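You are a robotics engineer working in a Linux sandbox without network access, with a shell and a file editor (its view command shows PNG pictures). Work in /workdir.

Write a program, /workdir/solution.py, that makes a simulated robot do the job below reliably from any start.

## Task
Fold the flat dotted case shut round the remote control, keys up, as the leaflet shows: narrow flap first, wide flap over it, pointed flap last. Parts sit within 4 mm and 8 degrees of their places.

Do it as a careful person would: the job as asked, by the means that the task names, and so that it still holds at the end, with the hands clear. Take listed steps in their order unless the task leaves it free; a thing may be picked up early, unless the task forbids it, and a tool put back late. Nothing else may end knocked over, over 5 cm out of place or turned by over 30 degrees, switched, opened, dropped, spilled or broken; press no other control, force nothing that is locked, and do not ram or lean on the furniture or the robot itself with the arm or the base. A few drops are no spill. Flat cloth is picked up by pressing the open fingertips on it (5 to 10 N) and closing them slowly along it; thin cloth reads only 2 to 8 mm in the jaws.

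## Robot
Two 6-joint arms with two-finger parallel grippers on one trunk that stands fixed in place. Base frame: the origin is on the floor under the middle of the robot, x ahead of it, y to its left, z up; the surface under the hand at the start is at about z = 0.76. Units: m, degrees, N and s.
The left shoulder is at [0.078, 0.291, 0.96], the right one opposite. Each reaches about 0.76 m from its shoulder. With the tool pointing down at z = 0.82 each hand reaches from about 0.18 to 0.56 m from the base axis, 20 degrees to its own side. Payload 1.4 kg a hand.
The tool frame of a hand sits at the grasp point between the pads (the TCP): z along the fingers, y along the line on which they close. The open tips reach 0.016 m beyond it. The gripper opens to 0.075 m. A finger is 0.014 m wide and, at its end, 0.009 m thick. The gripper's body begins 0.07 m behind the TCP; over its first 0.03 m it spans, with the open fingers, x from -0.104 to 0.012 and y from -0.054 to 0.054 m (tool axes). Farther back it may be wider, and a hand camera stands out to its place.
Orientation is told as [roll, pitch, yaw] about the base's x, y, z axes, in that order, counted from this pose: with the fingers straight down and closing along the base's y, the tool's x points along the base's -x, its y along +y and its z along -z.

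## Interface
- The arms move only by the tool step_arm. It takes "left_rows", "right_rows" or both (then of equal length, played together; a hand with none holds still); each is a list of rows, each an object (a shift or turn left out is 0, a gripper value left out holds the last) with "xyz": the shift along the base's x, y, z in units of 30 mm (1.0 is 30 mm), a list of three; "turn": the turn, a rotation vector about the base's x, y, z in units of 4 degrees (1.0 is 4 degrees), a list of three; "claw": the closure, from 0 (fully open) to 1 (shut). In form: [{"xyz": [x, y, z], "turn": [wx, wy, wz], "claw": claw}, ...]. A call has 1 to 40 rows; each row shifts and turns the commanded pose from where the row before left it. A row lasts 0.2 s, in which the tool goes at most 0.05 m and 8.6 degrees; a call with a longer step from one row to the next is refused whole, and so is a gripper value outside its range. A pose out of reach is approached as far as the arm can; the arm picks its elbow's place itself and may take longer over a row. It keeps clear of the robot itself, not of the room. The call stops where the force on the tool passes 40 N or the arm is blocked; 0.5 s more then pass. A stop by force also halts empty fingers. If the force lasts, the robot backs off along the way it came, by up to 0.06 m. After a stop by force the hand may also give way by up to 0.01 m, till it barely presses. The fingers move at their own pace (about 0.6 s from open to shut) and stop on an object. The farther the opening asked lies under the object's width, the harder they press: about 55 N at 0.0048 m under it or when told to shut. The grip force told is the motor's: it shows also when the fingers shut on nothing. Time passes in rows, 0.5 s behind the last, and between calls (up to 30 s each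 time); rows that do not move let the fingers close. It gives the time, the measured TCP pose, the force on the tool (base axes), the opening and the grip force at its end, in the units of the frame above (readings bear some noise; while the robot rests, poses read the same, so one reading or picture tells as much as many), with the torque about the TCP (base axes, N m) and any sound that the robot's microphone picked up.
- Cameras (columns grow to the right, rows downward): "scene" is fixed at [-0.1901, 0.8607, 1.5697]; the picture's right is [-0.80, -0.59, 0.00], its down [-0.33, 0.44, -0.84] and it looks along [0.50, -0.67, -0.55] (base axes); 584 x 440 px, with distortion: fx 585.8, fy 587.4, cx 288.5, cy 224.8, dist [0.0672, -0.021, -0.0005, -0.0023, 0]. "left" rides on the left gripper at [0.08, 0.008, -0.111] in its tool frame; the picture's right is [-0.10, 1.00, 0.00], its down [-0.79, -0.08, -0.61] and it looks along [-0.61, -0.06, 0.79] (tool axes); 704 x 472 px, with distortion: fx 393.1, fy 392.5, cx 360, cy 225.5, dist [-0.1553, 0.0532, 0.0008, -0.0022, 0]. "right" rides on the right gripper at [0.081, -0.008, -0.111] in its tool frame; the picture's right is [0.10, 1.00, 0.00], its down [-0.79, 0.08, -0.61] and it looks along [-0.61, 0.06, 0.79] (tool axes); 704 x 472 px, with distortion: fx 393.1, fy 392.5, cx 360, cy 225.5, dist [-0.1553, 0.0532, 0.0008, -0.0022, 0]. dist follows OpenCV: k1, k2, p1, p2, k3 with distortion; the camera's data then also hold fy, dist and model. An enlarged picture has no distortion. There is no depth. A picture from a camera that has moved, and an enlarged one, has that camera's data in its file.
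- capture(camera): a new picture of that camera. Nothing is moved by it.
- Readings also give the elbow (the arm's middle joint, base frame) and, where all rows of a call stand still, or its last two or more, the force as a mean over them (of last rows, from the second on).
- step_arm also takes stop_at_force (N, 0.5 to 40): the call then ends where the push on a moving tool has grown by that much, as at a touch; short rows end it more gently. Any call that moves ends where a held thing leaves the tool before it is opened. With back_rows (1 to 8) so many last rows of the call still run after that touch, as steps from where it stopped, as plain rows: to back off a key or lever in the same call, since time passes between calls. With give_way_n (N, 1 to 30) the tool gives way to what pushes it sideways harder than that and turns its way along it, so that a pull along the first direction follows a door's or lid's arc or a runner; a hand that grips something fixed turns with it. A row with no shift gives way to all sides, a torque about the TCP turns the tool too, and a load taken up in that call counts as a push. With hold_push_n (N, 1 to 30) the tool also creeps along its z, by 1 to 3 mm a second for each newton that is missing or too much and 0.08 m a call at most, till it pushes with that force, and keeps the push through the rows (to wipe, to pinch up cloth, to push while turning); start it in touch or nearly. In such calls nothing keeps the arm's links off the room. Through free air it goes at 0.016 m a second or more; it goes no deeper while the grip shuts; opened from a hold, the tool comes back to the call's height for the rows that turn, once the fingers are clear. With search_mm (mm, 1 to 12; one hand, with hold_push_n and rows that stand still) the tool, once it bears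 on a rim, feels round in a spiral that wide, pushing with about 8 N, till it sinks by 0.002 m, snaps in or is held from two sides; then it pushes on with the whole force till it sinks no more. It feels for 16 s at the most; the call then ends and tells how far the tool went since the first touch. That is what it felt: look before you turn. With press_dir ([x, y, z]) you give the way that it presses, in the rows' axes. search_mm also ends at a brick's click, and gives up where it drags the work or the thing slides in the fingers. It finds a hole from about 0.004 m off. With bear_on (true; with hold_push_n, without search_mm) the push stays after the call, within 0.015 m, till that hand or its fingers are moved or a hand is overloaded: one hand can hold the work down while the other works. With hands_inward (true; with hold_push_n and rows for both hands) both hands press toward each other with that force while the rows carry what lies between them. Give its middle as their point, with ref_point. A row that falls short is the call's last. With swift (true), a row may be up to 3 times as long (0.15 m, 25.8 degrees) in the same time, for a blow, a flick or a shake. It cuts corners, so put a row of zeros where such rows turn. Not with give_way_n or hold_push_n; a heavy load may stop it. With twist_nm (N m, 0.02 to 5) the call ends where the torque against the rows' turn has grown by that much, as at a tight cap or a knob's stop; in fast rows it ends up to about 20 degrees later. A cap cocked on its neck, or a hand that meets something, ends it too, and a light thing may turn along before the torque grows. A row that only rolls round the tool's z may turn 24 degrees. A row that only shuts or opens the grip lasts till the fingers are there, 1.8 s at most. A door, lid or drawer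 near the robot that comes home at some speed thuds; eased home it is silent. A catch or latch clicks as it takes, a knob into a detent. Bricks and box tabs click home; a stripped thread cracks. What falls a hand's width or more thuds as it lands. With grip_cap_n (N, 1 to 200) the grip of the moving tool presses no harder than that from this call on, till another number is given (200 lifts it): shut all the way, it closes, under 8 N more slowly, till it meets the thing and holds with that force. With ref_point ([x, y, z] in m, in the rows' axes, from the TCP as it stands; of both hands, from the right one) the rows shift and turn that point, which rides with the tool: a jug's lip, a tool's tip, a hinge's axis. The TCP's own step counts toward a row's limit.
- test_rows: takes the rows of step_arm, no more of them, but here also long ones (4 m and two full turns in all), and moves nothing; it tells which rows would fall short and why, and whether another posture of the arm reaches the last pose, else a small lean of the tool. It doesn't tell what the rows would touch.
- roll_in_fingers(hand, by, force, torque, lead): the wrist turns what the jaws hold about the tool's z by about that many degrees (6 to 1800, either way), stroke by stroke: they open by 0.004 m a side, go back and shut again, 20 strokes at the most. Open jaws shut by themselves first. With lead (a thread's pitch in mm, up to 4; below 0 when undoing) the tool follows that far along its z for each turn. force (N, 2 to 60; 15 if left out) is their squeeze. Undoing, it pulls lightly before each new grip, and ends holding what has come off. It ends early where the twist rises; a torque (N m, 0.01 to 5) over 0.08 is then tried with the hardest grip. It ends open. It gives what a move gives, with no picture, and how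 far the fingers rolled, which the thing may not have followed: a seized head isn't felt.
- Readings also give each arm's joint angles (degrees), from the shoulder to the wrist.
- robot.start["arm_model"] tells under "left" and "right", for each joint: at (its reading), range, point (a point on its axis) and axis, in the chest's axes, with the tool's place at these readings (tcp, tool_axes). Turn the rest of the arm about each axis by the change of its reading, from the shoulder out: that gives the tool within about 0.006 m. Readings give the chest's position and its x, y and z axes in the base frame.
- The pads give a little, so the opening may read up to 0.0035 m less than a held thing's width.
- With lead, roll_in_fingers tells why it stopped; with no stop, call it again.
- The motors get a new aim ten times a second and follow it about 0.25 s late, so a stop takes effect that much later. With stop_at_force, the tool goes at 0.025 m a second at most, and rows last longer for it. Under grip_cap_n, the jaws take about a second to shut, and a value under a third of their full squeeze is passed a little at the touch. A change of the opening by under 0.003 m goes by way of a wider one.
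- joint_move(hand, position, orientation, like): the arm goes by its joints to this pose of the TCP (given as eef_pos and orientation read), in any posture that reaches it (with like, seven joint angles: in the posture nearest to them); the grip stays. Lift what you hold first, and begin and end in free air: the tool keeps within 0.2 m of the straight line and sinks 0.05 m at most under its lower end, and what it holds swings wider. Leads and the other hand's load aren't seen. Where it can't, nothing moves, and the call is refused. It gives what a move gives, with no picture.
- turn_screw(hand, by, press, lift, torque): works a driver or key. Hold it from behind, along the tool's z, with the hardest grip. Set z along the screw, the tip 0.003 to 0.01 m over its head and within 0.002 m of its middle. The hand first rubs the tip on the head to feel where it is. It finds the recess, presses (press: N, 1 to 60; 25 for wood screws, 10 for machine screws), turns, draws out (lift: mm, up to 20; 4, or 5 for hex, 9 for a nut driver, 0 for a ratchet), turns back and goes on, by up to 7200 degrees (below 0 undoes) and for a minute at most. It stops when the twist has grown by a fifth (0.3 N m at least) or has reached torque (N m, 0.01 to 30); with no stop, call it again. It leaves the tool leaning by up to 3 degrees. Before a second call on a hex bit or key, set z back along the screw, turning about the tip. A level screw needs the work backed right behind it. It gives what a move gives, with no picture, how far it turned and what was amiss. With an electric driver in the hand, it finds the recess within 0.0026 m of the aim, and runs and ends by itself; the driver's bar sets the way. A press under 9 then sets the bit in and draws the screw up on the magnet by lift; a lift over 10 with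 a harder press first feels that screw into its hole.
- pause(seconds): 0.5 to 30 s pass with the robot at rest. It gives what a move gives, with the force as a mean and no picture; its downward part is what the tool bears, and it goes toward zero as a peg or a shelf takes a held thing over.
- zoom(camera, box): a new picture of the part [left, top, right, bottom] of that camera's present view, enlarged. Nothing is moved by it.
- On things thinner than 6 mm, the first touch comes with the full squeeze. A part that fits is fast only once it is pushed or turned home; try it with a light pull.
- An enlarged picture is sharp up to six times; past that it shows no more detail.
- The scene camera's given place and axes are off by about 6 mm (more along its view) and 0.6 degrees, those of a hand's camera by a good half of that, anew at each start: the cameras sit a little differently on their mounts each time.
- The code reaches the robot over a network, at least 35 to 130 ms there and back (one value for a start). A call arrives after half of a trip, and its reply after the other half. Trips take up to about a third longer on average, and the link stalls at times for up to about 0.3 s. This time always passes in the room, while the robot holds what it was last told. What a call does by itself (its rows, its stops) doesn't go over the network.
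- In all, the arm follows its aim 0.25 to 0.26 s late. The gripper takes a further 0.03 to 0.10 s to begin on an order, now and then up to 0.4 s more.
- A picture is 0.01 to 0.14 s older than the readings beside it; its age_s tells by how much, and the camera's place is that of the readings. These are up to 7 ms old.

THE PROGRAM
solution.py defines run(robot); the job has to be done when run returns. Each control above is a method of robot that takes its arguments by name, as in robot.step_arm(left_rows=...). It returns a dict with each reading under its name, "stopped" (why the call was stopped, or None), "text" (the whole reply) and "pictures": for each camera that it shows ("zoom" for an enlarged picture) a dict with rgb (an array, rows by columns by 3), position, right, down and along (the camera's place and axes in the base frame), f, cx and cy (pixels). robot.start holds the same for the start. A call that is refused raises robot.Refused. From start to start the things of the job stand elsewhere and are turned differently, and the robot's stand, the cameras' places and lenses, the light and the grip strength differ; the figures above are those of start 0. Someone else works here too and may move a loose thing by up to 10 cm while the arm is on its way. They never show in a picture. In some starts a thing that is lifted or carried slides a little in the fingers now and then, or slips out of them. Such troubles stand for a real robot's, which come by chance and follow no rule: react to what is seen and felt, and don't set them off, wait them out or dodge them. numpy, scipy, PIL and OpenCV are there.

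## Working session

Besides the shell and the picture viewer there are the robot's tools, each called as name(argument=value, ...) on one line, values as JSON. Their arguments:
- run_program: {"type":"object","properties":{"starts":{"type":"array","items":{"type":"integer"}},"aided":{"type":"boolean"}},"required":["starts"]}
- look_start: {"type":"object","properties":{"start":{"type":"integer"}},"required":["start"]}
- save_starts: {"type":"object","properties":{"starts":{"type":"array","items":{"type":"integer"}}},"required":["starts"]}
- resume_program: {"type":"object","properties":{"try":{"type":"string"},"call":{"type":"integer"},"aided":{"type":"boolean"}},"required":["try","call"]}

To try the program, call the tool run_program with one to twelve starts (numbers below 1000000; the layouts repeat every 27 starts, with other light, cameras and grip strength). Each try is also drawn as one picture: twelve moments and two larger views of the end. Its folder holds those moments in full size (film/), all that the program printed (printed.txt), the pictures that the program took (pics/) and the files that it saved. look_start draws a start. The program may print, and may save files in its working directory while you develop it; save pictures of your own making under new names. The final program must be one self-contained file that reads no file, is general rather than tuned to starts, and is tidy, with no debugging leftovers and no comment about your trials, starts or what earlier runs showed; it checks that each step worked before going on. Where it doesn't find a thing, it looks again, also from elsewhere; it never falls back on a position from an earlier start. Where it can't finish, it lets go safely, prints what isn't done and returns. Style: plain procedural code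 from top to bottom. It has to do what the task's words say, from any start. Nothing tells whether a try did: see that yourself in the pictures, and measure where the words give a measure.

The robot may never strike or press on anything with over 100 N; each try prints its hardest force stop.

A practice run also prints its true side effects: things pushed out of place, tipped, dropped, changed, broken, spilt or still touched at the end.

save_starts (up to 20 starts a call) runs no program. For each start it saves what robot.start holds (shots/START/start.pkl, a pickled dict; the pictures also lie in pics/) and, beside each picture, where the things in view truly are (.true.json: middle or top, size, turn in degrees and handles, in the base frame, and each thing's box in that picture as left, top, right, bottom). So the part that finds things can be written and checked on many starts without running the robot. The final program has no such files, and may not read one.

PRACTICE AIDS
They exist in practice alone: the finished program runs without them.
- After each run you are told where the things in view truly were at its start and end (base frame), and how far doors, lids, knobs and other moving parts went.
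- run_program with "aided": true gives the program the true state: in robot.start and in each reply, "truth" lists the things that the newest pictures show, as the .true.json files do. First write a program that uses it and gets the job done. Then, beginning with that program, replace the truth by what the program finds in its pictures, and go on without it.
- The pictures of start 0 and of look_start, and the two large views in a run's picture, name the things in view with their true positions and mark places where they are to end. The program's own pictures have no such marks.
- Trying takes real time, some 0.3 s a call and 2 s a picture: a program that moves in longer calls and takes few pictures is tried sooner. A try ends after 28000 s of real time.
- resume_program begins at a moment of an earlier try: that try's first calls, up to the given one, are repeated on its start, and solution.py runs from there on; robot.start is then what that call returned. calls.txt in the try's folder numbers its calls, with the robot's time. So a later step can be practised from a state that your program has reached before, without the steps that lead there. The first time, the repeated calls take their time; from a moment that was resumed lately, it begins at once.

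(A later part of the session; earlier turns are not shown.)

run_program(starts=[24,25,26,0,1,2], aided=true)

```text
start 24: the program ran to its end; ended at 765 s after 329 calls; force stops 0; side effects: none; picture: runs/038_start24/film.png
truly, at the start (base frame, m): red dotted remote case middle [0.49, 0.018, 0.762], turned 58.0 degrees; remote control middle [0.427, -0.319, 0.769], turned -112.0 degrees; remote case short end middle [0.433, -0.072, 0.765], turned to 14.0 degrees (shut 90.0, open 0.0); remote case wide flap middle [0.423, 0.059, 0.78], turned to 13.9 degrees (shut 90.0, open 0.0); remote case wide side middle [0.455, 0.039, 0.765], turned to 12.7 degrees (shut 90.0, open 0.0); remote case narrow side middle [0.522, -0.002, 0.764], turned to 13.1 degrees (shut 90.0, open 0.0); remote case narrow flap middle [0.548, -0.019, 0.777], turned to 13.9 degrees (shut 90.0, open 0.0); yellow striped lining middle [0.096, -0.441, 0.78]; pressing board middle [0.095, -0.435, 0.768], turned -135.0 degrees; needle bar middle [0.323, -0.592, 0.955], slid to 0.0 (shut -0.001, open 0.028); foot pressure screw middle [0.335, -0.603, 1.018], turned to 120.0 degrees (shut 0.0, open 240.0); remote case pointed flap middle [0.567, 0.141, 0.78], turned to 14.0 degrees (shut 90.0, open 0.0); presser foot middle [0.334, -0.602, 0.896], slid to 0.0022 (shut 0.0, open 0.011); red dotted remote cover middle [0.361, -0.572, 0.831]; thread tension nut middle [0.376, -0.601, 0.912], turned to 120.0 degrees (shut 0.0, open 240.0)
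truly, at the end (base frame, m): remote case pointed flap middle [0.407, 0.003, 0.793], turned to 90.2 degrees (shut 90.0, open 0.0); remote case wide flap middle [0.365, -0.051, 0.789], turned to 89.4 degrees (shut 90.0, open 0.0); remote case head end middle [0.423, 0.022, 0.777], turned to 90.3 degrees (shut 90.0, open 0.0); remote case wide side middle [0.344, -0.034, 0.775], turned to 91.0 degrees (shut 90.0, open 0.0); remote case short end middle [0.306, -0.123, 0.776], turned to 90.6 degrees (shut 90.0, open 0.0); leaflet middle [0.718, -0.062, 0.893], turned -143.0 degrees
truly, parts that move: remote case short end turns from 90 (shut) to 0 (open) degrees: 14 at the start, 12.8 to 91.2 on the way, 90.6 at the end; remote case wide flap turns from 90 (shut) to 0 (open) degrees: 13.9 at the start, 8 to 89.5 on the way, 89.4 at the end; remote case wide side turns from 90 (shut) to 0 (open) degrees: 12.7 at the start, -0.1 to 92 on the way, 91 at the end; remote case narrow side turns from 90 (shut) to 0 (open) degrees: 13.1 at the start, 0 to 89.4 on the way, 89.4 at the end; remote case narrow flap turns from 90 (shut) to 0 (open) degrees: 13.9 at the start, 13.6 to 94.5 on the way, 94.4 at the end; needle bar slides from -1 (shut) to 28 (open) mm: 0 at the start, 0 to 0 on the way, 0 at the end; foot pressure screw turns from 0 (shut) to 240 (open) degrees: 120 at the start, 120 to 120 on the way, 120 at the end; remote case pointed flap turns from 90 (shut) to 0 (open) degrees: 14 at the start, 12.6 to 90.3 on the way, 90.2 at the end
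The case is shut.

start 25: the program ran to its end; ended at 761 s after 324 calls; force stops 0; side effects: none; picture: runs/038_start25/film.png
truly, at the start (base frame, m): red dotted remote case middle [0.484, -0.003, 0.762], turned 56.0 degrees; remote control middle [0.561, -0.341, 0.769], turned -118.0 degrees; needle bar middle [0.359, -0.556, 0.955], slid to 0.0 (shut -0.001, open 0.028); presser foot middle [0.369, -0.567, 0.896], slid to 0.0022 (shut 0.0, open 0.011); sewing machine middle [0.259, -0.679, 0.913], turned to -0.0 degrees (shut 0.0, open 48.0); stitch length lever middle [0.161, -0.686, 0.908], slid to 0.027 (shut 0.0, open 0.041); presser foot lever middle [0.399, -0.6, 0.924], turned to -0.0 degrees (shut 0.0, open 70.0); thread tension nut middle [0.411, -0.566, 0.912], turned to 120.0 degrees (shut 0.0, open 240.0); red dotted remote cover middle [0.396, -0.536, 0.831]; bed latch middle [0.124, -0.659, 0.83], turned to 0.0 degrees (shut 0.0, open 90.0); yellow striped lining middle [0.131, -0.405, 0.78]; pressing board middle [0.131, -0.4, 0.768], turned -135.0 degrees; sewing machine base middle [0.268, -0.658, 0.792], turned -135.0 degrees; accessory box lid middle [0.12, -0.796, 0.827], turned to -0.0 degrees (shut 0.0, open 125.0); remote case wide flap middle [0.419, 0.041, 0.78], turned to 13.9 degrees (shut 90.0, open 0.0); remote case pointed flap middle [0.565, 0.117, 0.78], turned to 14.0 degrees (shut 90.0, open 0.0)
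truly, at the end (base frame, m): red dotted remote case middle [0.42, -0.018, 0.762], turned 53.0 degrees; remote case wide side middle [0.398, -0.002, 0.775], turned to 89.1 degrees (shut 90.0, open 0.0); remote case wide flap middle [0.42, -0.019, 0.789], turned to 91.4 degrees (shut 90.0, open 0.0); remote case pointed flap middle [0.462, 0.037, 0.794], turned to 91.7 degrees (shut 90.0, open 0.0); remote case head end middle [0.477, 0.056, 0.777], turned to 86.3 degrees (shut 90.0, open 0.0); remote case short end middle [0.363, -0.092, 0.776], turned to 90.5 degrees (shut 90.0, open 0.0); leaflet middle [0.776, -0.065, 0.893], turned -135.0 degrees
truly, parts that move: needle bar slides from -1 (shut) to 28 (open) mm: 0 at the start, 0 to 0 on the way, 0 at the end; presser foot slides from 0 (shut) to 11 (open) mm: 2.2 at the start, 2.2 to 2.2 on the way, 2.2 at the end; sewing machine turns from 0 (shut) to 48 (open) degrees: -0 at the start, -0 to -0 on the way, -0 at the end; stitch length lever slides from 0 (shut) to 41 (open) mm: 27 at the start, 27 to 27 on the way, 27 at the end; presser foot lever turns from 0 (shut) to 70 (open) degrees: -0 at the start, -0 to -0 on the way, -0 at the end; thread tension nut turns from 0 (shut) to 240 (open) degrees: 120 at the start, 120 to 120 on the way, 120 at the end; bed latch turns from 0 (shut) to 90 (open) degrees: 0 at the start, 0 to 0 on the way, 0 at the end; accessory box lid turns from 0 (shut) to 125 (open) degrees: -0 at the start, -0 to -0 on the way, -0 at the end
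The case is shut.

start 26: the program ran to its end; ended at 780 s after 332 calls; force stops 0; side effects: none; picture: runs/038_start26/film.png
truly, at the start (base frame, m): red dotted remote case middle [0.419, 0.127, 0.762], turned -63.0 degrees; remote control middle [0.632, -0.13, 0.769], turned 179.0 degrees; remote case pointed flap middle [0.486, -0.002, 0.781], turned to 14.0 degrees (shut 90.0, open 0.0); remote case narrow flap middle [0.357, 0.095, 0.778], turned to 14.0 degrees (shut 90.0, open 0.0); remote case head end middle [0.469, 0.031, 0.765], turned to 13.9 degrees (shut 90.0, open 0.0); remote case narrow side middle [0.385, 0.109, 0.765], turned to 13.8 degrees (shut 90.0, open 0.0); remote case short end middle [0.37, 0.221, 0.765], turned to 14.0 degrees (shut 90.0, open 0.0); remote case wide side middle [0.455, 0.145, 0.765], turned to 13.7 degrees (shut 90.0, open 0.0); remote case wide flap middle [0.488, 0.162, 0.781], turned to 14.0 degrees (shut 90.0, open 0.0)
truly, at the end (base frame, m): remote case pointed flap middle [0.416, -0.082, 0.793], turned to 90.0 degrees (shut 90.0, open 0.0); remote case narrow side middle [0.357, -0.039, 0.773], turned to 89.9 degrees (shut 90.0, open 0.0); remote case wide flap middle [0.38, -0.025, 0.789], turned to 90.2 degrees (shut 90.0, open 0.0); remote case narrow flap middle [0.376, -0.027, 0.784], turned to 93.9 degrees (shut 90.0, open 0.0); remote case head end middle [0.429, -0.103, 0.777], turned to 90.6 degrees (shut 90.0, open 0.0); remote case short end middle [0.331, 0.055, 0.776], turned to 90.6 degrees (shut 90.0, open 0.0); pressing board middle [0.476, -0.497, 0.768], turned -91.0 degrees; yellow striped lining middle [0.481, -0.501, 0.78]
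truly, parts that move: remote case pointed flap turns from 90 (shut) to 0 (open) degrees: 14 at the start, 12.8 to 90 on the way, 90 at the end; remote case narrow flap turns from 90 (shut) to 0 (open) degrees: 14 at the start, 13.7 to 94.5 on the way, 93.9 at the end; remote case head end turns from 90 (shut) to 0 (open) degrees: 13.9 at the start, 9.1 to 91.2 on the way, 90.6 at the end; remote case narrow side turns from 90 (shut) to 0 (open) degrees: 13.8 at the start, 2.4 to 89.9 on the way, 89.9 at the end; remote case short end turns from 90 (shut) to 0 (open) degrees: 14 at the start, 12.8 to 91.2 on the way, 90.6 at the end; remote case wide side turns from 90 (shut) to 0 (open) degrees: 13.7 at the start, -0.1 to 90.3 on the way, 90.3 at the end; remote case wide flap turns from 90 (shut) to 0 (open) degrees: 14 at the start, 12.7 to 90.2 on the way, 90.2 at the end; needle bar slides from -1 (shut) to 28 (open) mm: 0 at the start, 0 to 0 on the way, 0 at the end
The case is shut.

start 0: the program ran to its end; ended at 715 s after 301 calls; force stops 0; side effects: none; picture: runs/038_start0/film.png
truly, at the start (base frame, m): red dotted remote case middle [0.418, 0.068, 0.762], turned 90.0 degrees; remote control middle [0.658, -0.079, 0.769], turned 167.0 degrees; remote case wide flap middle [0.34, 0.068, 0.78], turned to 13.9 degrees (shut 90.0, open 0.0); remote case wide side middle [0.378, 0.068, 0.765], turned to 12.7 degrees (shut 90.0, open 0.0); remote case pointed flap middle [0.417, 0.213, 0.78], turned to 14.0 degrees (shut 90.0, open 0.0); remote case head end middle [0.417, 0.176, 0.765], turned to 13.5 degrees (shut 90.0, open 0.0); yellow striped lining middle [0.429, -0.427, 0.78]; pressing board middle [0.424, -0.423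, 0.768], turned -89.0 degrees; remote case narrow side middle [0.457, 0.068, 0.764], turned to 13.1 degrees (shut 90.0, open 0.0); remote case narrow flap middle [0.488, 0.069, 0.777], turned to 13.9 degrees (shut 90.0, open 0.0); remote case short end middle [0.419, -0.039, 0.765], turned to 14.0 degrees (shut 90.0, open 0.0); leaflet middle [0.605, 0.258, 0.893], turned -88.0 degrees; needle bar middle [0.697, -0.39, 0.955], slid to 0.0 (shut -0.001, open 0.028)
truly, at the end (base frame, m): remote case wide side middle [0.37, 0.096, 0.775], turned to 90.8 degrees (shut 90.0, open 0.0); remote case wide flap middle [0.394, 0.083, 0.789], turned to 89.7 degrees (shut 90.0, open 0.0); remote case pointed flap middle [0.426, 0.142, 0.793], turned to 89.4 degrees (shut 90.0, open 0.0); remote case head end middle [0.439, 0.164, 0.777], turned to 91.2 degrees (shut 90.0, open 0.0); remote case short end middle [0.347, 0.002, 0.776], turned to 90.6 degrees (shut 90.0, open 0.0); leaflet middle [0.605, 0.258, 0.893], turned -88.0 degrees
truly, parts that move: remote case wide flap turns from 90 (shut) to 0 (open) degrees: 13.9 at the start, 13.1 to 89.8 on the way, 89.7 at the end; remote case wide side turns from 90 (shut) to 0 (open) degrees: 12.7 at the start, -0.1 to 92.3 on the way, 90.8 at the end; remote case pointed flap turns from 90 (shut) to 0 (open) degrees: 14 at the start, 12.8 to 89.5 on the way, 89.4 at the end; remote case head end turns from 90 (shut) to 0 (open) degrees: 13.5 at the start, 6.6 to 91.2 on the way, 91.2 at the end; remote case narrow side turns from 90 (shut) to 0 (open) degrees: 13.1 at the start, 6.3 to 91.4 on the way, 91.4 at the end; remote case narrow flap turns from 90 (shut) to 0 (open) degrees: 13.9 at the start, 13.6 to 96.5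 on the way, 92.3 at the end; remote case short end turns from 90 (shut) to 0 (open) degrees: 14 at the start, 12.7 to 91.2 on the way, 90.6 at the end; needle bar slides from -1 (shut) to 28 (open) mm: 0 at the start, 0 to 0 on the way, 0 at the end
The case is shut.

start 1: the program ran to its end; ended at 652 s after 310 calls; force stops 0; side effects: none; picture: runs/038_start1/film.png
truly, at the start (base frame, m): red dotted remote case middle [0.548, 0.14, 0.762], turned -139.0 degrees; remote control middle [0.474, -0.167, 0.769], turned -139.0 degrees; remote case pointed flap middle [0.439, 0.044, 0.78], turned to 14.0 degrees (shut 90.0, open 0.0); remote case head end middle [0.467, 0.068, 0.765], turned to 13.5 degrees (shut 90.0, open 0.0); yellow striped lining middle [0.101, -0.362, 0.78]; pressing board middle [0.101, -0.356, 0.768], turned -135.0 degrees; red dotted remote cover middle [0.361, -0.501, 0.831]; remote case narrow flap middle [0.503, 0.192, 0.777], turned to 13.9 degrees (shut 90.0, open 0.0); remote case wide flap middle [0.6, 0.081, 0.78], turned to 13.9 degrees (shut 90.0, open 0.0); remote case wide side middle [0.575, 0.11, 0.765], turned to 12.7 degrees (shut 90.0, open 0.0); remote case narrow side middle [0.523, 0.169, 0.764], turned to 13.1 degrees (shut 90.0, open 0.0); leaflet middle [0.706, -0.004, 0.893], turned -137.0 degrees
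truly, at the end (base frame, m): remote case pointed flap middle [0.39, 0.072, 0.793], turned to 89.4 degrees (shut 90.0, open 0.0); remote case head end middle [0.371, 0.056, 0.777], turned to 91.2 degrees (shut 90.0, open 0.0); remote case wide flap middle [0.443, 0.114, 0.789], turned to 89.3 degrees (shut 90.0, open 0.0); remote case wide side middle [0.46, 0.093, 0.775], turned to 91.2 degrees (shut 90.0, open 0.0); remote case narrow flap middle [0.441, 0.117, 0.784], turned to 91.2 degrees (shut 90.0, open 0.0); remote case narrow side middle [0.427, 0.134, 0.773], turned to 92.6 degrees (shut 90.0, open 0.0); remote case short end middle [0.517, 0.171, 0.776], turned to 90.5 degrees (shut 90.0, open 0.0); leaflet middle [0.706, -0.004, 0.893], turned -137.0 degrees
truly, parts that move: remote case pointed flap turns from 90 (shut) to 0 (open) degrees: 14 at the start, 12.7 to 89.5 on the way, 89.4 at the end; remote case head end turns from 90 (shut) to 0 (open) degrees: 13.5 at the start, 2.8 to 91.2 on the way, 91.2 at the end; remote case narrow flap turns from 90 (shut) to 0 (open) degrees: 13.9 at the start, 13.6 to 92 on the way, 91.2 at the end; remote case wide flap turns from 90 (shut) to 0 (open) degrees: 13.9 at the start, 13.2 to 89.3 on the way, 89.3 at the end; remote case wide side turns from 90 (shut) to 0 (open) degrees: 12.7 at the start, 3.4 to 92.3 on the way, 91.2 at the end; remote case narrow side turns from 90 (shut) to 0 (open) degrees: 13.1 at the start, 8.4 to 92.8 on the way, 92.6 at the end; sewing machine turns from 0 (shut) to 48 (open) degrees: -0 at the start, -0 to -0 on the way, -0 at the end; bed latch turns from 0 (shut) to 90 (open) degrees: 0 at the start, 0 to 0 on the way, 0 at the end
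The case is shut.

start 2: the program ran to its end; ended at 913 s after 362 calls; force stops 0; side effects: none; picture: runs/038_start2/film.png
truly, at the start (base frame, m): red dotted remote case middle [0.528, 0.166, 0.762], turned -113.0 degrees; remote control middle [0.479, -0.201, 0.769], turned 150.0 degrees; yellow striped lining middle [0.096, -0.299, 0.78]; remote case pointed flap middle [0.471, 0.033, 0.78], turned to 14.0 degrees (shut 90.0, open 0.0); pressing board middle [0.095, -0.293, 0.768], turned -135.0 degrees; remote case head end middle [0.485, 0.067, 0.765], turned to 13.6 degrees (shut 90.0, open 0.0); presser foot middle [0.334, -0.461, 0.896], slid to 0.0022 (shut 0.0, open 0.011); red dotted remote cover middle [0.361, -0.43, 0.831]; remote case narrow flap middle [0.464, 0.193, 0.777], turned to 13.8 degrees (shut 90.0, open 0.0); remote case narrow side middle [0.492, 0.181, 0.764], turned to 13.0 degrees (shut 90.0, open 0.0); remote case short end middle [0.569, 0.264, 0.765], turned to 14.0 degrees (shut 90.0, open 0.0)
truly, at the end (base frame, m): remote case pointed flap middle [0.399, -0.153, 0.793], turned to 89.5 degrees (shut 90.0, open 0.0); remote case wide flap middle [0.357, -0.1, 0.789], turned to 89.4 degrees (shut 90.0, open 0.0); remote case narrow flap middle [0.352, -0.104, 0.785], turned to 97.3 degrees (shut 90.0, open 0.0); remote case head end middle [0.414, -0.173, 0.777], turned to 91.1 degrees (shut 90.0, open 0.0); remote case narrow side middle [0.336, -0.116, 0.773], turned to 83.7 degrees (shut 90.0, open 0.0); remote case wide side middle [0.38, -0.083, 0.775], turned to 91.2 degrees (shut 90.0, open 0.0); remote case short end middle [0.302, -0.025, 0.776], turned to 90.6 degrees (shut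 90.0, open 0.0); red dotted remote cover middle [0.361, -0.43, 0.831]; take-up lever middle [0.345, -0.466, 0.987], slid to 0.0 (shut -0.001, open 0.04); yellow striped lining middle [0.096, -0.299, 0.78]; pressing board middle [0.095, -0.293, 0.768], turned -135.0 degrees; finished green remote cover middle [0.715, -0.27, 0.765]; leaflet middle [0.713, 0.072, 0.893], turned -128.0 degrees; sewing machine middle [0.223, -0.573, 0.913], turned to -0.0 degrees (shut 0.0, open 48.0)
truly, parts that move: remote case pointed flap turns from 90 (shut) to 0 (open) degrees: 14 at the start, 11.5 to 89.6 on the way, 89.5 at the end; remote case head end turns from 90 (shut) to 0 (open) degrees: 13.6 at the start, 0 to 91.2 on the way, 91.1 at the end; presser foot slides from 0 (shut) to 11 (open) mm: 2.2 at the start, 2.2 to 2.2 on the way, 2.2 at the end; remote case narrow flap turns from 90 (shut) to 0 (open) degrees: 13.8 at the start, 13.5 to 105 on the way, 97.3 at the end; remote case narrow side turns from 90 (shut) to 0 (open) degrees: 13 at the start, -0.1 to 105 on the way, 83.7 at the end; remote case short end turns from 90 (shut) to 0 (open) degrees: 14 at the start, 13 to 91.2 on the way, 90.6 at the end; sewing machine turns from 0 (shut) to 48 (open) degrees: -0 at the start, -0 to -0 on the way, -0 at the end; stitch length lever slides from 0 (shut) to 41 (open) mm: 27 at the start, 27 to 27 on the way, 27 at the end
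Setback: no hand can reach to lead the wide flap
The case is shut.
```

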